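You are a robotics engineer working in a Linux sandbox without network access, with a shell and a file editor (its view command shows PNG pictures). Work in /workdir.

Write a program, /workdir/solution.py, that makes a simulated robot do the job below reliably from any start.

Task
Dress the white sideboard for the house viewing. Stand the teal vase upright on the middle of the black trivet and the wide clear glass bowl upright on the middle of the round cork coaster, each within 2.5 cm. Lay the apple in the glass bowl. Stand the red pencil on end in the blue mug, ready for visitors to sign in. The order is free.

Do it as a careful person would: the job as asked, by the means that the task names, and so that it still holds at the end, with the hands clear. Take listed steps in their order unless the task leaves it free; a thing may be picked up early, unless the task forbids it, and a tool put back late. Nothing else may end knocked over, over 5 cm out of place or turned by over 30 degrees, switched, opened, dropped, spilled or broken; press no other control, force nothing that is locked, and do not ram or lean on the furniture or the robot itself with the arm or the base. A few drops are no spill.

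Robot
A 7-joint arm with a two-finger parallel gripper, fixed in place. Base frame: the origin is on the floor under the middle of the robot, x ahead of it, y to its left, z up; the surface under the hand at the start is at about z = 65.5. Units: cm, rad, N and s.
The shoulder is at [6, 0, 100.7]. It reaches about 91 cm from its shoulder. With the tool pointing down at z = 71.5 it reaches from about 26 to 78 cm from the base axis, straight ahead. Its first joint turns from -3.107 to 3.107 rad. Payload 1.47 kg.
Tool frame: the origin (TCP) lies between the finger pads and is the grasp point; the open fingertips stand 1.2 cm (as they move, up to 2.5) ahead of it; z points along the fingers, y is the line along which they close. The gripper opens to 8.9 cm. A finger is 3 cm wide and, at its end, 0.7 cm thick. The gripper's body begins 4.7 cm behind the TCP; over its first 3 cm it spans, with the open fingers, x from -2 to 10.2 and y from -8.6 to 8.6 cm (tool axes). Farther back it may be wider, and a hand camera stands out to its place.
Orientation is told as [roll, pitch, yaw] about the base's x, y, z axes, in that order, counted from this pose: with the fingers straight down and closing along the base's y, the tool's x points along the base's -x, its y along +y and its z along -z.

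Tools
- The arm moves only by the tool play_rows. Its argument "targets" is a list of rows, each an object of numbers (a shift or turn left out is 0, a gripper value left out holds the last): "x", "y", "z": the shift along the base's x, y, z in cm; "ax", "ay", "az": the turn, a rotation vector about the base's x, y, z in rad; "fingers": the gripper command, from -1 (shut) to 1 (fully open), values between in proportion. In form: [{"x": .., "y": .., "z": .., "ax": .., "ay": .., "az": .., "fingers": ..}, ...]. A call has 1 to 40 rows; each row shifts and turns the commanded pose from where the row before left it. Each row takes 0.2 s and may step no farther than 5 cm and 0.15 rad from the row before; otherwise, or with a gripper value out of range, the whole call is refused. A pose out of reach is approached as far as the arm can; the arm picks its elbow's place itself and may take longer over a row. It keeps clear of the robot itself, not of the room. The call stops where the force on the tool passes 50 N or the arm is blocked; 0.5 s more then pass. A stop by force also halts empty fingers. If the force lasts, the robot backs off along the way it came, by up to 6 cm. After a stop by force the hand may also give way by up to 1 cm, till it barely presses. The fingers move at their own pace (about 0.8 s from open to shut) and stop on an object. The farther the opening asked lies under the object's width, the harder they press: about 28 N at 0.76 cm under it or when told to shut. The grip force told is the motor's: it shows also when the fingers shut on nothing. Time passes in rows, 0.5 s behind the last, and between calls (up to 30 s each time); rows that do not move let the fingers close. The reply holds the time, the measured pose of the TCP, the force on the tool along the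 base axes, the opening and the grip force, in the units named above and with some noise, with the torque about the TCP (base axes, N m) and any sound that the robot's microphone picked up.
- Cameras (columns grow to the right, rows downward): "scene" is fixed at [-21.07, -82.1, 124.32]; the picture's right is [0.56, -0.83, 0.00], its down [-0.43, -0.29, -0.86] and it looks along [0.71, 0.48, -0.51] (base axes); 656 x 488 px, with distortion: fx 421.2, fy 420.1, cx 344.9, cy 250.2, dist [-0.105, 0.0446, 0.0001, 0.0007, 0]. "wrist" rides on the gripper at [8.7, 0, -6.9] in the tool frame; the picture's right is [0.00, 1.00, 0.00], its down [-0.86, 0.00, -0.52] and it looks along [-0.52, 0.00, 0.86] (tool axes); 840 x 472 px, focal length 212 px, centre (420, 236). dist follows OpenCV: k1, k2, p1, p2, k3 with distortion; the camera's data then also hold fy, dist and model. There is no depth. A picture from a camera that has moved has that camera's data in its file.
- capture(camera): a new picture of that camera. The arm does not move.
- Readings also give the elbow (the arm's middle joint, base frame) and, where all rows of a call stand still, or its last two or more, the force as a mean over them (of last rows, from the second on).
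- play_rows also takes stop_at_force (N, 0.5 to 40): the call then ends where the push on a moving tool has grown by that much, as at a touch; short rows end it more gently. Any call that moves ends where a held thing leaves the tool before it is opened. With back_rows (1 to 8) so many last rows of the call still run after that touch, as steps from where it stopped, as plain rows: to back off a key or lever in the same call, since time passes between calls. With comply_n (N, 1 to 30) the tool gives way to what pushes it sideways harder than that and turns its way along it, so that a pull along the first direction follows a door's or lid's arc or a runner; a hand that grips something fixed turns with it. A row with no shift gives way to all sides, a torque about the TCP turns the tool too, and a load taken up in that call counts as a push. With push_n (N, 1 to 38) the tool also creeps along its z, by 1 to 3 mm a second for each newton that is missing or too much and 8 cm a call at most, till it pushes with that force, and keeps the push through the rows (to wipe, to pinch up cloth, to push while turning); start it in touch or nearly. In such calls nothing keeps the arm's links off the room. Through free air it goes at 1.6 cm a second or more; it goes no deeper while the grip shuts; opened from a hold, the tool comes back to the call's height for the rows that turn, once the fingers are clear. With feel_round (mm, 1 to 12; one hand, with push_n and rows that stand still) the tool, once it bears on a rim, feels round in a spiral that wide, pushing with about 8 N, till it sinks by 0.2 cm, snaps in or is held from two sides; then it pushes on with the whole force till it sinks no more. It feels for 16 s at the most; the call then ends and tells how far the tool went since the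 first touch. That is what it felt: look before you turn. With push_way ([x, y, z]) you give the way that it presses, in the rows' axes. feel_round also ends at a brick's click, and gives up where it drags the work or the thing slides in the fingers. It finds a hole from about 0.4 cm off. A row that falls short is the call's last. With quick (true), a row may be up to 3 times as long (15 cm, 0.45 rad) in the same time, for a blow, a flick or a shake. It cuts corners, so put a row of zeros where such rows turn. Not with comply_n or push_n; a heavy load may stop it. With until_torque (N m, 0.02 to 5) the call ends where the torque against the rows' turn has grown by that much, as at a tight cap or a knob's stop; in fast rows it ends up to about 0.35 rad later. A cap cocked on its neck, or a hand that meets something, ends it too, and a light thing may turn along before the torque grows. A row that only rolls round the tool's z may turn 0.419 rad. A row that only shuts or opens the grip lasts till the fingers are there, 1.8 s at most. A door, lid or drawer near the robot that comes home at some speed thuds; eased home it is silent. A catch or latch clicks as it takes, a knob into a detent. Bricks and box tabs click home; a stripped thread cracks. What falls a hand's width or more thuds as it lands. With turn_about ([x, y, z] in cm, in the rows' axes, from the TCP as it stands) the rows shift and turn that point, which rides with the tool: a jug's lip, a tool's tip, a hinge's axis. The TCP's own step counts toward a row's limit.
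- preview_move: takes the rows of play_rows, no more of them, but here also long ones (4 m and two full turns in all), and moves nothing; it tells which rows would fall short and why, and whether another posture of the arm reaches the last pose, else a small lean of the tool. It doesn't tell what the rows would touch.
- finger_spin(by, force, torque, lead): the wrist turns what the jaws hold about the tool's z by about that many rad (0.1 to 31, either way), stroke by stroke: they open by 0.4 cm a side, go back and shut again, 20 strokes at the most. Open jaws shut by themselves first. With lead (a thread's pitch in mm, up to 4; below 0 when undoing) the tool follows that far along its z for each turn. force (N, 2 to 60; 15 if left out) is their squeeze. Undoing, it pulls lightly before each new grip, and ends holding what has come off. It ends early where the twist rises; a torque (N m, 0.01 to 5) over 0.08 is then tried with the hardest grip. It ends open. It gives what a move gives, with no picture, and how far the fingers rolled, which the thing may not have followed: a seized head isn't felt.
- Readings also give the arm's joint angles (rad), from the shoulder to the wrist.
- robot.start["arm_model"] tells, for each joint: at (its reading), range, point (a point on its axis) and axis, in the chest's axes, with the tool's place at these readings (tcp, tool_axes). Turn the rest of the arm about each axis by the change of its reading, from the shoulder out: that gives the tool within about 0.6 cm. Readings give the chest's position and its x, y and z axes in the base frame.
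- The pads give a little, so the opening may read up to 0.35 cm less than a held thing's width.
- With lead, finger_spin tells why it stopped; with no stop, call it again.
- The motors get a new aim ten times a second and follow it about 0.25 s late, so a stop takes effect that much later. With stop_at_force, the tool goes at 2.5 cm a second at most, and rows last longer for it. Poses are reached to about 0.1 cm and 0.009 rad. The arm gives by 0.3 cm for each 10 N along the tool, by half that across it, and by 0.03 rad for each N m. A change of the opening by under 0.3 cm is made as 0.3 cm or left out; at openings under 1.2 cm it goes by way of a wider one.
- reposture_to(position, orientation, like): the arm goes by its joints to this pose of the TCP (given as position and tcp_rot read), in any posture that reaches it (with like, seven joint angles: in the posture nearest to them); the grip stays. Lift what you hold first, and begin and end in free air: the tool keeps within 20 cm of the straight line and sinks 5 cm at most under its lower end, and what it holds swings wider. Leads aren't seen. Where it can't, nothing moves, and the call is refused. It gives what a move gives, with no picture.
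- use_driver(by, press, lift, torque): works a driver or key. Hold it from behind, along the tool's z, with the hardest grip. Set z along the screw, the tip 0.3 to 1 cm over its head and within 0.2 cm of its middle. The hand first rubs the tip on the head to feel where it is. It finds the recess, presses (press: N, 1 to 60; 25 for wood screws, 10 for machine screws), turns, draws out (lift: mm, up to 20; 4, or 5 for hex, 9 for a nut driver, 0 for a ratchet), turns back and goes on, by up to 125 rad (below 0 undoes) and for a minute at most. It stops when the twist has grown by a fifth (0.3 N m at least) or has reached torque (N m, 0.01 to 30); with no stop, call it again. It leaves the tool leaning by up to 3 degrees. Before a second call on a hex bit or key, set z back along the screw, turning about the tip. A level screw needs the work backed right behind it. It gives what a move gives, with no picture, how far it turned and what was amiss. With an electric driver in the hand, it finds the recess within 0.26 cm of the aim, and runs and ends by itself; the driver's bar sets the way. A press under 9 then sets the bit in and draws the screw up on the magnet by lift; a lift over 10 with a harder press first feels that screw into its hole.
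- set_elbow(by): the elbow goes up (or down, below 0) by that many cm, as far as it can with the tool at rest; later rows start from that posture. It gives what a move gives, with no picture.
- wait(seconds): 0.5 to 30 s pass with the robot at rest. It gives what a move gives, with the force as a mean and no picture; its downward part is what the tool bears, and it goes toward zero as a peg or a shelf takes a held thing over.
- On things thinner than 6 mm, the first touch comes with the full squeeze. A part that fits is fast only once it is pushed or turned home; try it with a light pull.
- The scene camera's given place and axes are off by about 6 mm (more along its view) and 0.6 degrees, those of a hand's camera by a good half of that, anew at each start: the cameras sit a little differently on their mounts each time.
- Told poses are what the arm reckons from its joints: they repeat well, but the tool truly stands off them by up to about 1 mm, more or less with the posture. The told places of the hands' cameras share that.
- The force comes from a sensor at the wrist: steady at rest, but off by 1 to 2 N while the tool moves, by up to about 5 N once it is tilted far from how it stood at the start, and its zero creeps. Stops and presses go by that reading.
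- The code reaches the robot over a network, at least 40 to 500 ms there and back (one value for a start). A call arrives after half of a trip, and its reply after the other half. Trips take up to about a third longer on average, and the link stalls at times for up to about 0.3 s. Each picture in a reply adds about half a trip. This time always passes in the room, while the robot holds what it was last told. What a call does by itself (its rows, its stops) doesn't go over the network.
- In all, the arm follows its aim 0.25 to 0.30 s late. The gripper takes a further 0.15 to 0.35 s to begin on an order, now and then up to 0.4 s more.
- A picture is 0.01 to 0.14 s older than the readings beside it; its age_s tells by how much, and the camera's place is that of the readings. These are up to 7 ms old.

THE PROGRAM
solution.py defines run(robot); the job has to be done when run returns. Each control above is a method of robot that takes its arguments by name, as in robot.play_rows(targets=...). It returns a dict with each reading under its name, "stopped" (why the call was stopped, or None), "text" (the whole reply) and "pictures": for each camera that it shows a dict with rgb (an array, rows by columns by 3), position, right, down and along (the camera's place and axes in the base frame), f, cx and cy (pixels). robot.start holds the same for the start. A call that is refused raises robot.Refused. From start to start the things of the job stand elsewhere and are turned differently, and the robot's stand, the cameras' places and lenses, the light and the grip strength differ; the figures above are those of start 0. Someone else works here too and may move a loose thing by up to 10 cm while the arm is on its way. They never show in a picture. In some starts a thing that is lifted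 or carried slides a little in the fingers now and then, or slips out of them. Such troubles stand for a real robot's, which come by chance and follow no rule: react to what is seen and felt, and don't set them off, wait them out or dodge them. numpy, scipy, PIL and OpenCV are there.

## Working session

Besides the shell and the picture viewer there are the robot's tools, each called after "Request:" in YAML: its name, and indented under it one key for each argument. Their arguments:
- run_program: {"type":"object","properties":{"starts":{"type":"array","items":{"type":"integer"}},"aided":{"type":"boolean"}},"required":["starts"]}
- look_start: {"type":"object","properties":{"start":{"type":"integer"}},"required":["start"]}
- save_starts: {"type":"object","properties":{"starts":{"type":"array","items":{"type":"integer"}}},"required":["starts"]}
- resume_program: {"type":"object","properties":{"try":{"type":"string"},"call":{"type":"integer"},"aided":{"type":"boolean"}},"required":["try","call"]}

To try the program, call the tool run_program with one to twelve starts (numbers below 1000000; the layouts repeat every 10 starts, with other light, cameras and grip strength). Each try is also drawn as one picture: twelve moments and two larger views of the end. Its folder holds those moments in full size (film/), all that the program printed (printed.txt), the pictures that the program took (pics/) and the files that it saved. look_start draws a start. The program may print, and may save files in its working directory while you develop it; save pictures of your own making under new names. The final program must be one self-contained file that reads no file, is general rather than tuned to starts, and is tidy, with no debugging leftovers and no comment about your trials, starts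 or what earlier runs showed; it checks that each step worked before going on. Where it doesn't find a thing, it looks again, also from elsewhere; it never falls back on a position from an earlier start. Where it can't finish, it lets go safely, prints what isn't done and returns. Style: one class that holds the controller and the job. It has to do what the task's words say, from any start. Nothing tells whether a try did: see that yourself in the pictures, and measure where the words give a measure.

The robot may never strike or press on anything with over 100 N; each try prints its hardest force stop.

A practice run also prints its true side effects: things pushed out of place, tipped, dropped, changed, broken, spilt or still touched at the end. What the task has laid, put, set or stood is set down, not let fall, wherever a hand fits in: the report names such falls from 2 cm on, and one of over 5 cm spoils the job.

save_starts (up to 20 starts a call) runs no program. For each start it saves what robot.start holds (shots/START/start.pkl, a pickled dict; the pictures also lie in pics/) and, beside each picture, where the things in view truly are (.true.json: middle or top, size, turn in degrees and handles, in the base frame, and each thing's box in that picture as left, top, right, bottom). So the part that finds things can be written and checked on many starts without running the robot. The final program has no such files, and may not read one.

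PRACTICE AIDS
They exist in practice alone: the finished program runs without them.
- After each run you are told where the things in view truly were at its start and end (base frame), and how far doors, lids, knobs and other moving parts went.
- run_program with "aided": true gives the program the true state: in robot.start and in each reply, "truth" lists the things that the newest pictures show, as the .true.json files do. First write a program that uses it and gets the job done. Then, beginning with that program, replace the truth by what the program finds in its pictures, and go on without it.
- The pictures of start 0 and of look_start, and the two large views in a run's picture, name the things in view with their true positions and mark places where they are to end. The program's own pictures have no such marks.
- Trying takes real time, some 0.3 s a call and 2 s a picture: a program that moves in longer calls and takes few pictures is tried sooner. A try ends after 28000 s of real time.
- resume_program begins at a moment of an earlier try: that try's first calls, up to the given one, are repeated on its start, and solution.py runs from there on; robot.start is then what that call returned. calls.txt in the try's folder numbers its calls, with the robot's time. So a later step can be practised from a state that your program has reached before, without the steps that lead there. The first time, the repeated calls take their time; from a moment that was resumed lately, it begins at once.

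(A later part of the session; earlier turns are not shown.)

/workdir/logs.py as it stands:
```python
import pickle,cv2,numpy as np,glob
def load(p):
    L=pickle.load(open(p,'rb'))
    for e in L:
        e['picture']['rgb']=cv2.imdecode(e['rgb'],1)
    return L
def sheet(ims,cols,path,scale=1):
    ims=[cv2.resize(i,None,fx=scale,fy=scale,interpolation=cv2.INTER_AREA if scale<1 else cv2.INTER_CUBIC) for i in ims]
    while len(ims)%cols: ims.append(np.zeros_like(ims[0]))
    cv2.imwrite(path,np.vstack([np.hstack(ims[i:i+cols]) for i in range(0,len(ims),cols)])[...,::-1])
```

```bash
cd /workdir && cat src/30_class.py src/40_see.py
```

```text
class SideboardDresser:
    """Finds the things with the hand's camera, plans the hand's way among them and does the job."""

    def __init__(self, robot):
        self.robot = robot
        model, chest = robot.start["arm_model"], np.array(robot.start["chest position"])
        self.arm = SimpleNamespace(
            at=np.array(model["at"]), limits=np.array(model["range"]).T, points=model["point"] + chest,
            axes=unit(np.array(model["axis"])), tcp=model["tcp"] + chest, tool=np.array(model["tool_axes"]).T)
        self.camera_shift = np.zeros(3)
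        self.white = None
        self.top = None
        self.things = {}
        self.load = None
        self.taken_at = None
        self.read(robot.start)

    # ---- The arm's geometry

    def bearing(self, points):
        """The bearing of points as seen from the shoulder."""
        offset = points[..., :2] - self.arm.points[0, :2]
        return np.arctan2(offset[..., 1], offset[..., 0])

    def forward(self, joints):
        """TCP, tool axes, joint points and joint axes for each row of joint angles."""
        turn, shift = np.tile(np.eye(3), (len(joints), 1, 1)), np.zeros((len(joints), 3))
        points, axes = [], []
        for point, axis, change in zip(self.arm.points, self.arm.axes, (joints - self.arm.at).T):
            points.append(turn @ point + shift)
            axes.append(turn @ axis)
            turn = turn @ Rotation.from_rotvec(np.outer(change, axis)).as_matrix()
            shift = points[-1] - turn @ point
        return turn @ self.arm.tcp + shift, turn @ self.arm.tool, np.stack(points, 1), np.stack(axes, 1)

    def inverse(self, poses):
        """Elbow-up joint angles for each pose, and the room they leave to the arm's limits."""
        bearing, wanted = self.bearing(poses), tool_axes(poses)
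        joints = np.tile([0.0, 0.4, 0.0, 1.7, 0.0, 1.1, 0.0], (len(poses), 1))
        joints[:, 0], joints[:, 6] = bearing, bearing - poses[:, 3]
        joints[:, 5] -= poses[:, 5] * np.cos(joints[:, 6])
        for step in range(24):
            tcp, tool, points, axes = self.forward(joints)
            twist = Rotation.from_matrix(wanted @ tool.transpose(0, 2, 1)).as_rotvec()
            error = np.hstack([(poses[:, :3] - tcp) / 30, twist])
            jacobian = np.concatenate([np.cross(axes, tcp[:, None] - points) / 30, axes], axis=2)
            ease = -joints * [0, 0, 0.4, 0, 0.2, 0, 0] * (step < 18)
            rest = error - np.einsum("nj,njk->nk", ease, jacobian)
            gram = jacobian.transpose(0, 2, 1) @ jacobian + 1e-3 * np.eye(6)
            change = ease + (jacobian @ np.linalg.solve(gram, rest[..., None]))[..., 0]
            joints += change / np.maximum(np.abs(change).max(axis=1, keepdims=True) / 0.4, 1)
        low = np.maximum(self.arm.limits[0] + 0.2, [-9, -9, -9, 0.7, -9, -1.4, -9])
        room = np.minimum(joints - low, self.arm.limits[1] - 0.2 - joints).min(axis=1)
        return joints, np.where(np.linalg.norm(error, axis=1) < 0.01, room, -1.0)

    # ---- Clearance

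    def on_top(self, points):
        """Points along the sideboard top's depth (toward the wall) and length, from its middle."""
        return (points[..., :2] - self.top.middle) @ self.top.axes.T

    def inset(self, points):
        """How far points lie inside the edges of the sideboard's top."""
        return (TOP_HALF - np.abs(self.on_top(points))).min(axis=-1)

    def gaps(self, points, skip=()):
        """Distance from points to the wall, the pedestal and the things."""
        gap = np.maximum(PEDESTAL[0] - points, points - PEDESTAL[1]).max(axis=-1)
        if self.top:
            gap = np.minimum(gap, TOP_HALF[0] + WALL_GAP - self.on_top(points)[..., 0])
        for name, thing in self.things.items():
            if name in skip or (self.load and name == self.load.name):
                continue
            offset = points - thing.foot
            height = offset @ thing.axis
            radius = np.sqrt(np.maximum(np.einsum("...k,...k", offset, offset) - height ** 2, 0))
            side = radius - np.interp(height, OUTLINE[name][:, 1], OUTLINE[name][:, 0])
            side -= MUG_HANDLE * (name == "mug")
            end = np.maximum(height - HEIGHT[name], -height)
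            gap = np.minimum(gap, np.where((side > 0) & (end > 0), np.hypot(side, end), np.maximum(side, end)))
        return gap

    def hand_gap(self, poses, opening, touching=()):
        """Least gap round the hand at each pose.  The fingers may be at the top and the things named."""
        fingers, body = (from_tool(poses, box_points(boxes)) for boxes in hand_boxes(opening))
        gap = np.minimum(self.gaps(body), body[..., 2] - TOP_Z).min(axis=-1)
        return np.minimum(gap, self.gaps(fingers, touching).min(axis=-1))

    def arm_gap(self, joints):
        """Least gap round the forearm and the wrist in each posture."""
        _, _, points, axes = self.forward(joints)
        links = [(points[:, 4] - back * axes[:, 4], 6.0) for back in (0, 7, 14, 21, 28)]
        links += [(points[:, 6] - back * axes[:, 6], 5.0) for back in (0, 5, 10)]
        return np.min([np.minimum(self.gaps(ball), ball[:, 2] - TOP_Z) - radius for ball, radius in links], axis=0)

    def effort(self, poses, opening, touching=(), backs=(0.0, 4.0, HOVER)):
        """How awkward it is to bring the hand to each pose along its fingers; infinite where it can't be."""
        gap = np.min([self.hand_gap(moved(poses, back), opening, touching) for back in backs], axis=0)
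        room, free = np.full(len(poses), -1.0), np.flatnonzero(gap > 0.3)
        if len(free):
            joints, near = self.inverse(poses[free])
            room[free] = np.minimum(near, self.inverse(moved(poses[free], backs[-1]))[1])
            gap[free] = np.minimum(gap[free], self.arm_gap(joints))
        cost = 3 * np.clip(1 - gap / 2.5, 0, None) ** 2 + 2 * np.clip(1 - room / 0.4, 0, None) ** 2
        return np.where((gap > 0.3) & (room > 0), cost, np.inf)

    def route(self, goal):
        """Corners of a clear way to the goal, or None.  A load is kept low and over the top."""
        start = self.pose
        aside = np.cross(UP, unit((goal - start)[:3] * [1, 1, 0] + 1e-6))
        detours = [(0.5, 0)] + list(product((0.25, 0.5, 0.75), (-24, -15, -8, 8, 15, 24)))
        ways = []
        for lift, (part, offset) in product((0, 2, 4, 7, 11, 16, 24, 32), detours):
            way = start + np.array([0, 0, part, 1, 1])[:, None] * (goal - start)
            way[1:4, 2] = np.maximum(way[1:4, 2], min(start[2], goal[2]) + lift)
            way[2, :3] += offset * aside
            ways.append(way)
        ways = np.array(ways)
        legs = np.diff(ways, axis=1)
        lengths = np.linalg.norm(legs * [1, 1, 1, 10, 10, 10], axis=2)
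        plain = lengths.sum(axis=1)
        if self.load:
            plain = plain + 0.15 * (lengths[:, 1:3].sum(axis=1) + 20) * (ways[:, 2, 2] - min(start[2], goal[2]))
        ends = self.way_gap(np.array([start, goal]))
        best, best_cost = None, np.inf
        for index in np.argsort(plain):
            if plain[index] >= best_cost:
                break
            poses = np.vstack([np.linspace(a, b, 2 + int(length / 2))[1:]
                               for a, b, length in zip(ways[index], ways[index, 1:], lengths[index])])
            gap = self.way_gap(poses)
            cost = plain[index] + 6 * np.sum(np.clip((2.5 if self.load else 4.0) - gap, 0, None) ** 2)
            if self.load:
                cost += 2 * np.sum(np.clip(6 - self.inset(poses), 0, None))
            if gap.min() < min(0.8, ends.min() - 0.2) or cost >= best_cost:
                continue
            joints, room = self.inverse(poses)
            if room.min() > min(0, room[0]) - 0.1 and self.arm_gap(joints).min() > 0:
                best, best_cost = ways[index], cost
        if best is None:
            return None
        straight = np.linalg.norm(np.cross((best[2] - best[1])[:3], (best[3] - best[2])[:3])) < 1e-3
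        return best[[1, 3, 4]] if straight else best[1:]

    def way_gap(self, poses):
        """Least gap round the hand and its load at each pose."""
        gap = self.hand_gap(poses, self.opening)
        if self.load:
            load = from_tool(poses, rings(self.load.name, self.load).reshape(-1, 3))
            gap = np.minimum(gap, self.gaps(load).min(axis=-1))
        return gap

    # ---- Moving

    def read(self, reply):
        """Takes in the readings of a reply and tells why the call was stopped, if it was."""
        self.joints = np.array(reply["joint angles"])
        self.opening = reply["gripper_width"]
        self.force = np.array(reply["ft_force"])
        position = np.array(reply["position"])
        tool = Rotation.from_euler("xyz", reply["tcp_rot"]).as_matrix() * [-1, 1, -1]
        heading, roll, pitch = Rotation.from_matrix(tool * [1, -1, -1]).as_euler("ZXY")
        near = self.bearing(position) - self.joints[6] - self.joints[4] * np.cos(self.joints[5])
        self.pose = np.r_[position, near + wrap(heading - near), roll, -pitch]
        return reply["stopped"]

    def play(self, poses, **options):
        """Plays one row for each step between the poses."""
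        tools = tool_axes(poses)
        turns = Rotation.from_matrix(tools[1:] @ tools[:-1].transpose(0, 2, 1)).as_rotvec()
        steps = np.hstack([np.diff(poses[:, :3], axis=0), turns]).tolist()
        rows = [dict(zip(("x", "y", "z", "ax", "ay", "az"), step)) for step in steps]
        return self.read(self.robot.play_rows(targets=rows, **options))

    def glide(self, goal):
        """Goes straight to a pose, easing in and out, and tells whether it got there."""
        stride, turn = (2.0, 0.07) if self.load else (3.0, 0.09)
        change = goal - self.pose
        rows = max(np.linalg.norm(change[:3]) / stride, np.abs(change[3:]).sum() / turn)
        if rows < 0.03:
            return True
        calls = int(rows // 36) + 1
        for part in np.linspace(self.pose, goal, calls + 1)[1:]:
            share = np.linspace(0, 1, int(rows / calls) + 4)[:, None]
            if self.play(self.pose + share ** 2 * (3 - 2 * share) * (part - self.pose)):
                return False
        return np.linalg.norm((goal - self.pose) * [1, 1, 1, 10, 10, 10]) < 1.0

    def feel(self, goal, stride, force):
        """Creeps straight to a pose and tells whether it touched something on the way."""
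        rows = int(np.linalg.norm((goal - self.pose)[:3]) / stride) + 1
        poses = np.linspace(self.pose, goal, rows + 1)
        return any(self.play(poses[first:first + 41], stop_at_force=force) for first in range(0, rows, 40))

    def travel(self, goal):
        """Goes to a pose by a clear way and tells whether it got there."""
        corners = self.route(goal)
        return corners is not None and all(self.glide(corner) for corner in corners)

    def grip(self, opening):
        command = float(np.clip(2 * opening / FULL_OPENING - 1, -1, 1))
        self.read(self.robot.play_rows(targets=[{"fingers": command}]))

    def straighten_elbow(self):
        """Brings the arm to the elbow-up posture that the plans count on, if the hand is in free air."""
        joints, room = self.inverse(self.pose[None])
        if np.abs(joints[0] - self.joints).max() < 0.35 or room[0] < 0 or self.pose[2] < TOP_Z + 30:
            return
        orientation = Rotation.from_matrix(tool_axes(self.pose) * [-1, 1, -1]).as_euler("xyz")
        try:
            self.read(self.robot.reposture_to(position=self.pose[:3].tolist(), orientation=orientation.tolist(),
                                              like=joints[0].tolist()))
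        except self.robot.Refused:
            pass

    # ---- Seeing

    def view_of(self, picture):
        """A picture with its camera and the part of it that the hand and its load leave open."""
        tone = np.log(picture["rgb"].astype(np.float32) + 8)
        view = SimpleNamespace(
            position=picture["position"] + tool_axes(self.pose) @ self.camera_shift, focal=picture["f"],
            axes=np.array([picture["right"], picture["down"], picture["along"]]), pose=self.pose,
            centre=np.array([picture["cx"], picture["cy"]]) - 0.5, tone=tone, edges=edge_field(tone))
        fingers, body = hand_boxes(self.opening)
        solids = [from_tool(self.pose, np.array(list(product(*box)))) for box in fingers + body[:3]]
        if self.load and self.load.name != "bowl":
            solids.append(from_tool(self.pose, rings(self.load.name, self.load).reshape(-1, 3)))
        view.open = uncovered(view, solids, 7)
        return view

    def look(self):
        return self.view_of(self.robot.capture(camera="wrist")["pictures"]["wrist"])

    def find_camera(self, views):
        """Finds how far the camera sits off its told place, by the outline of the open fingertips."""
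        edges = edge_field(np.max([view.tone for view in views], axis=0))
        lines = np.vstack([FINGER_LINES, FINGER_LINES * [1, -1, 1]])
        points = np.linspace(lines[:, 0], lines[:, 1], 6).reshape(-1, 3)
        tangents = np.tile(unit(lines[:, 1] - lines[:, 0]), (6, 1)) @ tool_axes(views[0].pose).T
        shift, steps = np.zeros(3), np.array(list(product(range(-9, 10), repeat=3)))
        for step, blur in ((0.14, 1.5), (0.02, 0.8)):
            shifts = shift + step * steps
            support = edge_support(views[0], cv2.GaussianBlur(edges, (0, 0), blur),
                                   from_tool(views[0].pose, points - shifts[:, None]), tangents).mean(axis=1)
            shift = shifts[np.argmax(support)]
        if support.max() > 0.6:
            self.camera_shift = self.camera_shift + shift
            for view in views:
                view.position = view.position + tool_axes(view.pose) @ shift

    def find_top(self, views):
        """Fits the sideboard's top: a rectangle that is paler than what lies round it."""
        across = np.arange(-130.0, 131.0)
        grid = np.stack(np.meshgrid(across, across, [TOP_Z], indexing="ij"), axis=-1)[:, :, 0]
        maps = []
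        for view in views:
            pixels = project(view, grid)
            pale = sample(cv2.GaussianBlur(view.tone[..., 2], (0, 0), 1.2), pixels)
            seen = cv2.erode(sample(view.open, pixels), np.ones((3, 3))) > 0.99
            maps.append(np.dstack([pale, seen]).astype(np.float32))
        depth, length = TOP_HALF.astype(int)
        best = -np.inf
        for bearing in np.radians(np.arange(-90, 90.1, 1.0)):
            axes = level(bearing + np.array([0, np.pi / 2]))[:, :2]
            places = (grid[130:, :, :2] @ axes + 130)[..., ::-1]
            rises = np.zeros((2,) + places.shape[:2], np.float32)
            for turned in (sample(both, places) for both in maps):
                rises += np.tanh(np.array(np.gradient(turned[..., 0])) / 0.06) * (turned[..., 1] > 0.99)
            long_side = cv2.boxFilter(rises[0], -1, (2 * length + 1, 1), normalize=False)
            short_side = cv2.boxFilter(rises[1], -1, (1, 2 * depth + 1), normalize=False)
            score = (np.roll(long_side, depth, 0) - np.roll(long_side, -depth, 0)
                     + np.roll(short_side, length, 1) - np.roll(short_side, -length, 1))[35:90, 70:190]
            if score.max() > best:
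                best, middle = score.max(), np.add(np.unravel_index(score.argmax(), score.shape), (35, -60))
                self.top = SimpleNamespace(middle=middle @ axes, axes=axes)

    def top_grid(self, step, margin=0.0):
        """Points spread over the sideboard's top and a margin round it."""
        places = np.array(list(product(*(np.arange(-half, half + 0.01, step) for half in TOP_HALF + margin))))
        return np.c_[self.top.middle + places @ self.top.axes, np.full(len(places), TOP_Z)]

    def find_white(self, views):
        """Takes the colour of the top as the white that other colours are told against."""
        tones = []
        for view in views:
            pixels = project(view, self.top_grid(2.0, -2.0)[None])
            tones.append(sample(view.tone, pixels)[sample(view.open, pixels) > 0.99])
        self.white = np.median(np.vstack(tones), axis=0)

    def sight_of(self, name, view):
        """What a view holds for finding a thing: its colour, the edges, and where nothing else hides it."""
        others = [rings(other, thing) for other, thing in self.things.items()
                  if other != name and other in OPAQUE and not (self.load and other == self.load.name)]
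        colour = likeness(name, cv2.GaussianBlur(view.tone, (0, 0), 0.7) - self.white)
        return SimpleNamespace(view=view, colour=colour, clear=view.open * uncovered(view, others, 2))

    def standing(self, name, spots):
        """Feet and axes of a thing that stands at these spots, on the top or on what lies there."""
        feet = np.c_[spots[:, :2], np.full(len(spots), TOP_Z)]
        for support, (radius, rise) in SUPPORTS.items():
            if name in JOB and support != name and support in self.things:
                below = self.things[support].foot
                feet[np.linalg.norm((feet - below)[:, :2], axis=1) < radius, 2] = below[2] + rise
        return feet, np.tile(UP, (len(feet), 1))

    def lying(self, name, spots):
        """Feet and axes of a thing that lies with its middle at these spots, each with its bearing."""
        axes = level(spots[:, 2])
        middles = self.standing(name, spots)[0] + OUTLINE[name][:, 0].max() * UP
        return middles - HEIGHT[name] / 2 * axes, axes

    def fit(self, name, sights, posed, spots, step):
        """The best of some spots (x, y, bearing) for a thing, refined, and the evidence for it."""
        if not len(spots):
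            return None, 0.0
        scores, found = weigh(name, sights, *posed(name, spots), step), []
        turns = np.arange(-2, 3) * 0.12 if posed == self.lying else [0]
        steps = np.array(list(product(range(-3, 4), range(-3, 4), turns)))
        for _ in range(3):
            spot = spots[np.argmax(scores)]
            scores[np.linalg.norm((spots - spot)[:, :2], axis=1) < 2] = -np.inf
            for fine in (0.3, 0.08):
                feet, axes = posed(name, spot + fine * steps)
                near = weigh(name, sights, feet, axes, fine)
                best = np.argmax(near)
                spot = spot + fine * steps[best]
            found.append((SimpleNamespace(foot=feet[best], axis=axes[best]), near[best]))
        return max(found, key=itemgetter(1))

    def fit_lying(self, name, sights, spots, step):
        """The best way for a thing to lie at those of the spots that have its colour."""
        middles = spots[None] + OUTLINE[name][:, 0].max() * UP
        colour = np.max([sample(sight.colour * sight.clear, project(sight.view, middles))[0] for sight in sights], 0)
        spots = [(x, y, bearing) for x, y, _ in spots[colour > 0.3] for bearing in np.arange(0, 2 * np.pi, step / 6)]
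        return self.fit(name, sights, self.lying, np.array(spots), step)

    def fit_in_mug(self, sights):
        """The best way for the pencil to lean in the mug."""
        mug = self.things["mug"].foot
        mouth = mug + HEIGHT["mug"] * UP + 3.25 * circle(64)
        for sight in sights:
            sight.clear = np.maximum(sight.clear, sight.view.open * (1 - uncovered(sight.view, [mouth], 3)))
        floor = mug + JOB["pencil"].rest * UP + np.vstack([radius * circle(16) for radius in (0.8, 2.0, 3.1)])
        feet, axes = np.repeat(floor, len(mouth), axis=0), unit(mouth - floor[:, None]).reshape(-1, 3)
        scores = np.maximum(weigh("pencil", sights, feet, axes, 0.5),
                            weigh("pencil", sights, feet + HEIGHT["pencil"] * axes, -axes, 0.5))
        return SimpleNamespace(foot=feet[np.argmax(scores)], axis=axes[np.argmax(scores)]), scores.max()

    def seek(self, name, views, near=None):
        """A thing's likeliest place, anywhere on the top or near a point, and the evidence for it."""
        step = 0.5 if name in ("bowl", "tin", "pencil") else 1.0
        sights, spots = [self.sight_of(name, view) for view in views], self.top_grid(step)
        if near is not None:
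            spots = spots[np.linalg.norm((spots - near)[:, :2], axis=1) < 13]
        if name == "dish":
            spots = spots[self.gaps(spots + 1.5 * UP, (name,)) > 3]
        found = [] if name == "pencil" else [self.fit(name, sights, self.standing, spots, step)]
        if name == "pencil" or (name == "vase" and found[0][1] < 0.7):
            found.append(self.fit_lying(name, sights, spots, step))
        if name == "pencil" and "mug" in self.things:
            found.append(self.fit_in_mug(sights))
        return max(found, key=itemgetter(1))

    def find(self, name, views, anywhere=False):
        """Enters a thing where the views show it, and tells whether they do."""
        known = self.things.get(name)
        near = middle_of(name, known) if known else None
        thing, score = self.seek(name, views, None if anywhere else near)
        unmoved = known and thing and np.linalg.norm(middle_of(name, thing) - near) < 1.5
        if score < PROOF[name] * (0.7 if unmoved else 1.0):
            return False
        if name == "pencil" and unmoved and thing.axis @ known.axis < -0.9:
            thing = SimpleNamespace(foot=thing.foot + HEIGHT[name] * thing.axis, axis=-thing.axis)
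        self.things[name] = thing
        return True

    def gone(self, name, view):
        """Whether a view speaks against a thing's being where it was last found."""
        thing = self.things[name]
        return weigh(name, [self.sight_of(name, view)], thing.foot[None], thing.axis[None], 0.39)[0] < -0.08

    def watch(self, name):
        """Looks for a thing, and follows others that have been moved.  Gives "seen", "hidden" or "gone"."""
        view = self.look()
        if self.load and self.load.name == "pencil":
            self.find_held_pencil(view)
        for other in OPAQUE:
            if other != name and other in self.things and not (self.load and other == self.load.name):
                if self.gone(other, view):
                    self.find(other, [view])
        return "seen" if self.find(name, [view]) else "gone" if self.gone(name, view) else "hidden"

    def find_held_pencil(self, view):
        """Finds how the pencil has swung and slid between the pads, by where its paint begins and ends."""
        load, pinch = self.load, np.array([0.0, 0.0, tip_reach(0.7) - 0.7])
        pads = project(view, from_tool(view.pose, pinch + [(1.2, 0, 0), (-1.6, 0, 0)]))
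        (column, first), (_, last) = pads.astype(int)
        red = cv2.blur(likeness("pencil", view.tone - self.white), (5, 1))
        beside = red[:, [column - 28, column + 28]].max(axis=1)
        votes = (red[:, column - 5:column + 6].max(axis=1) - 0.4) * (1 - beside)
        votes[first:last] = np.maximum(votes[first:last], 0)
        swings, slides = np.array(list(product(np.arange(-1.2, 1.21, 0.02), np.arange(-4, 4.1, 0.2)))).T
        axes = Rotation.from_euler("y", swings[:, None]).apply(load.axis)
        feet = pinch + Rotation.from_euler("y", swings[:, None]).apply(load.foot - pinch) - slides[:, None] * axes
        near_side = feet + 0.4 * unit(np.cross(np.cross(axes, CAMERA_PLACE - pinch), axes))
        scores = []
        for paint in (PAINT, HEIGHT["pencil"] - PAINT):
            ends = near_side[:, None, None] + paint[..., None] * axes[:, None, None]
            rows = np.sort(project(view, from_tool(view.pose, ends))[..., 1], axis=2)
            scores.append(np.diff(np.interp(rows, np.arange(len(votes)), np.cumsum(votes)), axis=2).sum(axis=(1, 2)))
        best = np.argmax(np.max(scores, axis=0) - 12 * np.abs(swings) - 2.5 * np.abs(slides))
        load.foot, load.axis = feet[best], axes[best]
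```

```bash
cd /workdir && cat src/50_plan.py src/60_job.py
```

```text
    # ---- Choosing poses

    def headings(self, point):
        """The headings that the last joint allows over a point."""
        return self.bearing(point) + np.radians(np.arange(-165, 166, 15))

    def viewpoint(self, spot, height):
        """A pose from which the camera looks down at a spot from this height over the top."""
        facing = np.arctan2(self.top.axes[0, 1], self.top.axes[0, 0])
        poses = np.array([(0, 0, 0, facing + turn, 0, pitch) for turn, pitch in
                          product((-0.9, -0.45, 0, 0.45, 0.9), np.arange(0.1, 1.3, 0.15))])
        tools = tool_axes(poses)
        sight = tools @ CAMERA_SIGHT
        poses[:, :3] = np.r_[spot[:2], TOP_Z] + sight * height / sight[:, 2:] - tools @ CAMERA_PLACE
        cost = self.effort(poses, FULL_OPENING, backs=(0.0,))
        return poses[np.argmin(cost + np.abs(poses[:, 5] - 0.6) + 0.3 * np.abs(poses[:, 3] - facing))]

    def grasps(self, name):
        """Ways to take a thing: the pose, what it costs in security, and the thing's foot and axis."""
        thing, ways = self.things[name], []

        def add(angles, point, in_tool, cost, foot=thing.foot, axis=thing.axis):
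            pose = np.r_[0, 0, 0, angles]
            pose[:3] = point - tool_axes(pose) @ in_tool
            ways.append((pose, cost, foot, axis))

        if name == "pencil":
            for end, side, lean, length in product((0, 1), (-1, 1), np.arange(0, 0.61, 0.12), (14.0, 12.0)):
                foot, axis = thing.foot + end * HEIGHT[name] * thing.axis, thing.axis * (1 - 2 * end)
                point = foot + length * axis - 0.3 * UP
                heading = self.bearing(point) + wrap(np.arctan2(*(-side * axis)[1::-1]) - self.bearing(point))
                add((heading, 0, side * lean), point, (-1.55 * side, 0, tip_reach(0.8)),
                    lean + max(0, 3 - self.inset(point)), foot, axis)
            return ways
        for heading, pitch in product(self.headings(thing.foot), np.arange(-0.6, 0.91, 0.15)):
            if name == "vase":
                add((heading, 0, pitch), thing.foot + 19.1 * thing.axis, (0, 0, tip_reach(4.0) - 1.5), pitch ** 2)
            elif name == "apple":
                add((heading, 0, pitch), thing.foot + 3.6 * thing.axis, (0, 0, tip_reach(7.3) - APPLE_BITE),
                    3 * pitch ** 2)
            else:
                for side in (-1, 1):
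                    rim = thing.foot + HEIGHT[name] * UP + side * (4.95 - 0.2 * abs(pitch)) * level(heading + np.pi / 2)
                    bite = min(BOWL_BITE, 4.3 * np.cos(pitch) - 0.6)
                    corner = Rotation.from_euler("ZX", (heading, side * BOWL_SLOPE)).apply(
                        [bite * np.tan(pitch) / 2 - np.copysign(1.55, pitch) * np.cos(pitch), 0, -bite])
                    add((heading, side * BOWL_SLOPE, pitch), rim + corner, (-np.copysign(1.55, pitch), 0, tip_reach(0.6)),
                        3 * pitch ** 2)
        return ways

    def held_as(self, name, pose, foot, axis):
        """A thing with its foot and axis told in the frame of the tool at this pose."""
        tool = tool_axes(pose)
        return SimpleNamespace(name=name, foot=(foot - pose[:3]) @ tool, axis=axis @ tool)

    def placings(self, load):
        """Poses that stand the load on its goal, and what each costs."""
        name, job = load.name, JOB[load.name]
        spot = self.things[job.goal].foot + job.rest * UP
        x, y, z = load.axis * [1, -1, -1]
        roll, pitch = np.arctan2(y, np.hypot(x, z)), np.arctan2(x, z)
        anchor, extra = load.foot, np.zeros(1)
        if name == "apple":
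            roll, anchor, spot = 0.0, load.foot + 3.4 * load.axis, spot + 3.4 * UP
            pitches = np.arange(-0.6, 0.91, 0.1)
            extra = 6 * pitches ** 2
        elif name == "pencil":
            pitches = [pitch - np.sign(pitch) * PENCIL_LEAN]
        else:
            pitches = [pitch]
        headings = self.headings(spot)
        poses = np.array([(0, 0, 0, heading, roll, pitch) for heading, pitch in product(headings, pitches)])
        poses[:, :3] = spot - tool_axes(poses) @ anchor
        if name == "apple":
            poses[:, 2] += 2.0
        return poses, np.tile(extra, len(headings)) + self.effort(poses, job.release, (name, job.goal))

    def best_grasp(self, name):
        """The grasp that is easiest both to take the thing and to put it down with, or None."""
        ways = self.grasps(name)
        poses = np.array([way[0] for way in ways])
        costs = np.array([way[1] for way in ways]) + self.effort(poses, JOB[name].opening, (name,))
        costs += 0.1 * np.abs(poses[:, 3] - self.pose[3])
        best, best_cost, known = None, np.inf, {}
        for index in np.argsort(costs):
            if costs[index] >= best_cost:
                break
            load = self.held_as(name, poses[index], *ways[index][2:])
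            key = () if name == "apple" else tuple(load.axis.round(2))
            if key not in known:
                known[key] = self.placings(load)
            ends, end_costs = known[key]
            cost = costs[index] + np.min(end_costs + 0.2 * np.abs(ends[:, 3] - poses[index, 3]))
            if cost < best_cost:
                best, best_cost = SimpleNamespace(index=index, pose=poses[index], load=load), cost
        return best

    # ---- The job

    def look_down(self, spot):
        """A view from above a spot, or from where the hand is if it can't get there."""
        if self.travel(self.viewpoint(spot, 42.0)):
            self.straighten_elbow()
        return self.look()

    def sweep(self, places):
        """Views from above some places on the top, beginning at the nearer end."""
        spots = self.top.middle + np.array(places) @ self.top.axes
        first, last = np.linalg.norm(spots[[0, -1]] - self.pose[:2], axis=1)
        return [self.look_down(spot) for spot in (spots if first < last else spots[::-1])]

    def survey(self, views=None):
        """Finds every thing afresh, looking from other places for those that it misses."""
        self.grip(FULL_OPENING)
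        missing, needed = list(PROOF), set(JOB) | {job.goal for job in JOB.values()}
        for places in SWEEPS:
            views = views or self.sweep(places)
            missing = [name for name in missing if not self.find(name, views, anywhere=True)]
            for name in missing:
                if name in self.things and (name in JOB or all(self.gone(name, view) for view in views)):
                    del self.things[name]
            if needed <= set(self.things):
                break
            views = None

    def holding(self):
        low, high = JOB[self.load.name].held
        return low < self.opening < high

    def close_in(self, name, grasp):
        """From over a thing, feels the way to the grasp, looking at each stage; tells whether it got there."""
        for back in (4.5, 0.7 if name == "pencil" else 0.0, None):
            if self.watch(name) != "seen":
                return False
            ways = self.grasps(name)
            change = ways[min(grasp.index, len(ways) - 1)][0] - grasp.pose
            if np.linalg.norm(change * [1, 1, 1, 8, 8, 8]) > 1.5:
                return False
            if back is None:
                return True
            grasp.pose = grasp.pose + change
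            if self.feel(moved(grasp.pose, back), 0.45, 5):
                return False

    def pick(self, name):
        """Takes a thing and lifts it a little; tells whether it is in the hand."""
        self.grip(JOB[name].opening)
        for _ in range(2):
            grasp = self.best_grasp(name)
            if grasp is None or not self.travel(moved(grasp.pose, HOVER)):
                return False
            if self.close_in(name, grasp):
                break
            self.glide(moved(grasp.pose, HOVER))
        else:
            return False
        if name == "pencil" and self.feel(moved(grasp.pose, -0.4), 0.08, 3):
            self.glide(moved(self.pose, up=0.15))
        self.grip(0.0)
        self.load, self.taken_at = grasp.load, self.pose
        return self.holding() and self.glide(moved(self.pose, up=CARRY)) and self.holding()

    def best_placing(self):
        poses, costs = self.placings(self.load)
        costs += 0.2 * np.abs(poses - self.pose)[:, 3:].sum(axis=1)
        return poses[np.argmin(costs)] if np.isfinite(costs.min()) else None

    def aim(self, pose):
        """Looks at the load and its goal; gives the pose that sets it down now, or None if that is another."""
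        if self.watch(JOB[self.load.name].goal) == "gone":
            return None
        poses, costs = self.placings(self.load)
        changes = np.linalg.norm((poses - pose) * [1, 1, 1, 8, 8, 8], axis=1) + np.where(np.isinf(costs), 99, 0)
        return poses[np.argmin(changes)] if changes.min() < 2.0 else None

    def put(self, name):
        """Carries the load to its goal and sets it down there; tells whether it did."""
        job = JOB[name]
        rise = HEIGHT[job.goal] - job.rest + 2.0
        for _ in range(4):
            pose = self.best_placing()
            if pose is None or not self.travel(moved(pose, up=rise)) or not self.holding():
                return False
            pose = self.aim(pose)
            if pose is None:
                continue
            above = moved(pose, up=rise)
            self.glide(above)
            touched = self.feel(moved(pose, up=job.slack), 0.4, 4)
            if not self.holding():
                return False
            if (touched and job.goal in HOLLOW) or self.aim(pose) is None:
                self.glide(above)
                continue
            if touched or self.feel(moved(pose, up=-2.0), 0.12, 3):
                self.let_go()
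                return True
        return False

    def put_back(self):
        """Frees the hand: what it still holds goes back where it stood, or else straight down till it is borne."""
        if self.holding():
            self.travel(moved(self.taken_at, up=CARRY))
        if self.holding():
            self.feel(moved(self.pose, up=self.taken_at[2] - 2.0 - self.pose[2]), 0.15, 3)
        self.let_go()

    def let_go(self):
        """Enters the load among the things where the hand has it, opens the hand and draws it back."""
        name, tool = self.load.name, tool_axes(self.pose)
        if self.holding():
            self.things[name] = SimpleNamespace(foot=self.pose[:3] + tool @ self.load.foot, axis=tool @ self.load.axis)
        self.load = None
        if name == "apple" and self.in_bowl(self.pose):
            self.leave_bowl()
        else:
            self.grip(JOB[name].release)
        self.glide(moved(self.pose, HOVER))

    def in_bowl(self, pose):
        return "bowl" in self.things and np.linalg.norm(pose[:3] - self.things["bowl"].foot - 9.0 * UP) < 3.5

    def leave_bowl(self):
        """Lets the apple go and draws the fingertips out from under the bowl's rim without lifting the bowl."""
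        for more in (0.6, 1.1, 1.8):
            self.grip(self.opening + more)
            self.grip(6.2)
            if self.opening < 6.5:
                break
        low = self.pose
        if self.feel(moved(low, up=2.5), 0.3, 3):
            self.glide(low)
            self.grip(5.4)
            self.glide(moved(low, up=2.5))

    def done(self, name):
        """Whether a thing was last seen as the job wants it."""
        thing, goal = self.things.get(name), self.things.get(JOB[name].goal)
        if not thing or not goal:
            return False
        limit = 3.5 if name == "pencil" else 2.1 if name == "apple" or (name == "bowl" and self.done("apple")) else 1.5
        return thing.axis[2] > 0.7 and np.linalg.norm((thing.foot - goal.foot)[:2]) < limit

    def check(self, name):
        """Looks whether a thing stands as it should, from above if the hand's own view doesn't tell."""
        seen = self.watch(name) == "seen" or self.find(name, [self.look_down(self.things[name].foot)])
        return seen and self.done(name)

    def next_thing(self, tries):
        """The thing to move next, or None.  The apple waits for the bowl."""
        names = [name for name, job in JOB.items()
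                 if name in self.things and job.goal in self.things and tries[name] < TRIES and not self.done(name)]
        return min((name for name in names if name != "apple" or "bowl" not in names), key=tries.get, default=None)

    def work(self):
        """Moves the things one by one, till a last survey shows nothing more that can be done."""
        first = self.view_of(self.robot.start["pictures"]["wrist"])
        self.find_top([first])
        self.grip(FULL_OPENING)
        views = self.sweep(SWEEPS[0])
        self.find_camera(views)
        self.find_top([first] + views)
        self.find_white(views)
        self.survey(views)
        tries = dict.fromkeys(JOB, 0)
        while name := self.next_thing(tries):
            tries[name] += 1
            worked = self.pick(name) and self.put(name) and self.check(name)
            if self.load:
                self.put_back()
            if not worked or not self.next_thing(tries):
                self.survey()

    def run(self):
        try:
            self.work()
        except self.robot.Refused as refusal:
            print("The robot refused a move:", refusal)
            if self.load:
                self.put_back()
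        for name, job in JOB.items():
            if not self.done(name):
                print(f"Not done: the {name} isn't where it belongs, at the {job.goal}.")


def run(robot):
    SideboardDresser(robot).run()
```

```bash
cd /workdir && cat dev.py bench.py t_plan.py events.py; ls runs
```

```text
# ======== development wrapper ========
import pickle, time
np.set_printoptions(precision=2, suppress=True, linewidth=200)
TRUE = {"teal vase": "vase", "trivet": "trivet", "glass candle bowl": "bowl", "coaster": "coaster", "apple": "apple",
        "pencil": "pencil", "mug": "mug", "candle tin": "tin", "small dish": "dish"}

def true_things(truth):
    out = {}
    for t in truth or []:
        n = TRUE.get(t["name"])
        if not n or (n in out and "top" in t): continue
        axis = UP.copy()
        if "top" in t:
            foot = np.array(t["top"]) - HEIGHT[n] * UP
        else:
            foot = np.r_[t["centre"][:2], t["foot_top_z"][0]]
            if n == "mug":
                d = np.array(t["handles"][0]) - t["centre"]; d[2] = 0
                foot -= 1.9 * unit(d)
            if n == "pencil":
                dz = max(t["foot_top_z"][1] - t["foot_top_z"][0] - 0.8, 0) / 17.2
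                axis = level(np.radians(float(t["yaw"])))
                if dz > 0.1: axis = axis * np.sqrt(max(1 - dz * dz, 0)) + dz * UP
                foot = np.array(t["centre"]) - 8.6 * axis
        out[n] = SimpleNamespace(foot=foot, axis=axis, raw=t)
    return out

class Spy:
    def __init__(s, robot):
        s.r, s.start, s.Refused, s.n, s.truth, s.last = robot, robot.start, robot.Refused, 0, robot.start.get("truth"), robot.start
    def __getattr__(s, k):
        def f(**a):
            s.n += 1
            r = getattr(s.r, k)(**a)
            if k == "capture": s.truth = r.get("truth")
            elif k != "preview_move":
                s.last = r
                snd = [l for l in r["text"].split("\n") if not l.startswith(("time_s", "position", "tcp_rot", "ft_force", "mean force", "wrist_torque", "gripper_width", "grasp_force", "joint", "elbow", "chest"))]
                snd = [l for l in snd if l != r["stopped"]]
                if r["stopped"] or snd: print("   !", s.n, k, r["time_s"], (r["stopped"] or "").replace("the force on the tool changed by as much as was asked", "touch").split(";")[0], snd, r["position"], r["ft_force"], r["gripper_width"])
            return r
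        return f

class Dev(SideboardDresser):
    def __init__(s, robot):
        s.log = []; s.seen = {}
        super().__init__(Spy(robot))
    def view_of(s, picture):
        v = super().view_of(picture)
        v.truth = true_things(s.robot.truth)
        s.log.append(dict(picture={k: x for k, x in picture.items() if k != "rgb"}, rgb=cv2.imencode(".png", picture["rgb"])[1], pose=s.pose.copy(), opening=s.opening, truth=s.robot.truth,
                          load=s.load and SimpleNamespace(**vars(s.load)), top=s.top, call=s.robot.n, things=dict(s.things)))
        for n, t in v.truth.items():
            if n in s.seen and np.linalg.norm(t.foot - s.seen[n].foot) > 0.25 or (s.load and s.load.name == n):
                extra = ""
                if s.load and s.load.name == n:
                    extra = "in hand centre %s expected %s" % ((np.array(t.raw["centre"]) - s.pose[:3]) @ tool_axes(s.pose), s.load.foot + s.load.axis * HEIGHT[n] / 2)
                print("   * pic", len(s.log) - 1, "call", s.robot.n, n, t.raw.get("centre", t.raw.get("top")), "tilt", t.raw.get("tilt"), "z", t.raw.get("foot_top_z"), extra)
            s.seen[n] = t
        return v
    def find(s, name, views, anywhere=False):
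        r = super().find(name, views, anywhere)
        t = next((v.truth[name] for v in views if name in v.truth), None)
        e = np.linalg.norm((middle_of(name, t) - middle_of(name, s.things[name]))[:2]) if t and r else 0
        if not r or e > 0.8 or not anywhere: print("    find", name, "pic", len(s.log) - 1, r, "score %.2f" % s.score, "err %.1f" % e, middle_of(name, s.things[name]) if r else "")
        return r
    def seek(s, *a):
        r = super().seek(*a); s.score = r[1]; return r

def traced(name):
    f = getattr(Dev, name)
    def g(s, *a, **k):
        t = time.time(); r = f(s, *a, **k)
        show = lambda x: x if isinstance(x, (str, float, int, np.ndarray, bool, np.bool_, type(None))) else x.pose if hasattr(x, "pose") else x.foot if hasattr(x, "foot") else type(x).__name__
        if name == "glide" and r: return r
        if name == "route" and r is not None: print("  route", r[:-1, :3].round(0).tolist(), r[-1], "%.1fs" % (time.time() - t)); return r
        print("  " * (name not in ("pick", "put", "survey", "check", "put_back")) + name, *[show(x) for x in a], "->", show(r), "| call", s.robot.n, *(("at", s.pose, "w", s.opening, "F", s.force, "q", s.joints) if name in ("pick", "put", "feel", "glide") else ("w", s.opening) if name == "grip" else ()))
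        return r
    setattr(Dev, name, g)
for _n in TRACE: traced(_n)

def run(robot):
    d = Dev(robot)
    try: d.run()
    finally:
        for e in d.log:
            for k in ("load", "top"): e[k] = e[k] and vars(e[k])
            e["things"] = {n: vars(t) for n, t in e["things"].items()}
        print("." * 2500)
        pickle.dump(d.log, open("log.pkl", "wb"))
"""offline replay helpers"""
import pickle,glob,types,time,sys
from logs import *
exec(open('solution.py').read())
START=pickle.load(open('shots/0/start.pkl','rb'))
def runs(*pats): return sorted(sum([glob.glob(f'runs/{a}/log.pkl') for a in pats or ('006_*','007_*')],[]))
def dresser(): return SideboardDresser(types.SimpleNamespace(start=START))
def view(j,e):
    j.pose,j.opening=e['pose'],e['opening']; j.load=e['load'] and SimpleNamespace(**e['load'])
    return j.view_of(e['picture'])
def truths(L):
    out=[];cur={}
    for e in L[:4]:
        for n,t in true_things(e['truth']).items(): cur.setdefault(n,t)
    for e in L:
        cur=dict(cur); cur.update(true_things(e['truth'])); out.append(cur)
    return out
def true_cam(v,x):
    T=tool_axes(v.pose); v.position=v.position+T@x[:3]; v.axes=v.axes@Rotation.from_rotvec(T@x[3:]/30).as_matrix().T; return v
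mid=lambda n,t:t.foot+t.axis*HEIGHT[n]/2
def setup(L):
    j=dresser(); V=[view(j,e) for e in L[:4]]; j.find_camera(V[1:]); j.find_top(V); j.find_white(V[1:]); return j,V[1:]
def crop(v,e,n,things,half=70,size=420,cols=((0,255,0),(255,0,255))):
    c=project(v,mid(n,things[0])); x0,y0=(c-half).astype(int); S=size/(2*half)
    im=cv2.warpAffine(e['picture']['rgb'],np.array([[S,0,-S*x0+(S-1)/2],[0,S,-S*y0+(S-1)/2]]),(size,size),flags=cv2.INTER_CUBIC)
    for t,col in zip(things,cols):
        P=rings(n,t).reshape(-1,3); px=(project(v,P)-(x0,y0))*S+(S-1)/2
        if n in RIMS:
            for q in (project(v,t.foot+(RIMS[n][0]*circle(36)+HEIGHT[n]*UP)@frame_about(t.axis))-(x0,y0))*S+(S-1)/2: cv2.circle(im,tuple(q.astype(int)),1,col,-1)
        for q in cv2.convexHull(px.astype(np.int32))[:,0]: cv2.circle(im,tuple(q),2,col,-1)
    return im
import pickle,glob,types,time,sys,json
exec(open('solution.py').read())
for s in range(10):
    d=pickle.load(open(f'shots/{s}/start.pkl','rb'))
    j=SideboardDresser(types.SimpleNamespace(start=d))
    v=j.view_of(d['pictures']['wrist']); j.find_top([v])
    for k in (s+10,s):
        for c in ('scene','wrist'): j.things.update(true_things(json.load(open(f'shots/{k}/pics/000_{c}.true.json'))['things']))
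    print('---',s,list(j.things))
    for o in (36,0,-36):
        p=j.viewpoint(j.top.middle+o*j.top.axes[1],42); r=j.route(p); print(' view',p,r is not None,end=''); j.pose=p
    print()
    for n in ('bowl','apple','pencil','vase'):
        if JOB[n].goal not in j.things: continue
        t=time.time(); g=j.best_grasp(n)
        if g is None: print(n,None); continue
        j.pose=moved(g.pose,up=CARRY); j.load=g.load; j.opening=np.mean(JOB[n].held)
        P,c=j.placings(g.load); c+=0.2*np.abs(P[:,3]-j.pose[3]); p=P[np.argmin(c)]
        r=j.route(moved(p,up=HEIGHT[JOB[n].goal]-JOB[n].rest+2))
        print(' ',n,g.pose,j.effort(g.pose[None],JOB[n].opening,(n,)),p,round(c.min(),2),None if r is None else (len(r),round(r[1,2]-g.pose[2],1)),round(time.time()-t,1))
        j.pose=p; j.note_load(); j.load=None; j.pose=moved(p,HOVER)
import sys,pickle,glob,numpy as np
exec(open('src/10_head.py').read()); src=open('dev.py').read(); exec(src[src.index('TRUE ='):src.index('class Spy')])
np.set_printoptions(precision=1,suppress=True)
for p in sorted(sum([glob.glob(f'runs/{a}/log.pkl') for a in sys.argv[1:]],[])):
    L=pickle.load(open(p,'rb')); seen={}; held=None; out=[]
    for i,e in enumerate(L):
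        T=true_things(e['truth']); ld=e['load'] and e['load']['name']
        if not ld: held=None
        for n,t in T.items():
            c=np.array(t.raw.get('centre',t.raw.get('top')))
            if n==ld:
                h=(c-e['pose'][:3])@tool_axes(e['pose'])
                if held is None: held=e['load']['foot']+e['load']['axis']*HEIGHT[n]/2
                if np.linalg.norm(h-held)>0.4: out.append(f" pic{i} call{e['call']} {n} slid {h-held} tilt {t.raw.get('tilt')} z {t.raw.get('foot_top_z')} w {e['opening']}")
                held=h; seen[n]=(c,True)
            else:
                if n in seen and not seen[n][1] and np.linalg.norm(c-seen[n][0])>0.8 and 'top' not in t.raw and n not in('trivet','coaster') or (n in seen and n in('trivet','coaster') and np.linalg.norm((c-seen[n][0])[:2])>0.8): out.append(f" pic{i} call{e['call']} {n} MOVED {c-seen[n][0]} tcp-dist {np.linalg.norm(e['pose'][:3]-c):.0f}")
                seen[n]=(c,False)
    print(p,len(L)); print('\n'.join(out)) if out else 0
002_start2
003_start4
004_start0
004_start2
005_start1
006_start1
006_start3
006_start4
006_start5
006_start6
006_start7
006_start8
006_start9
007_start10
007_start12
007_start13
007_start14
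007_start15
007_start16
007_start17
007_start18
008_start12
008_start15
008_start17
```

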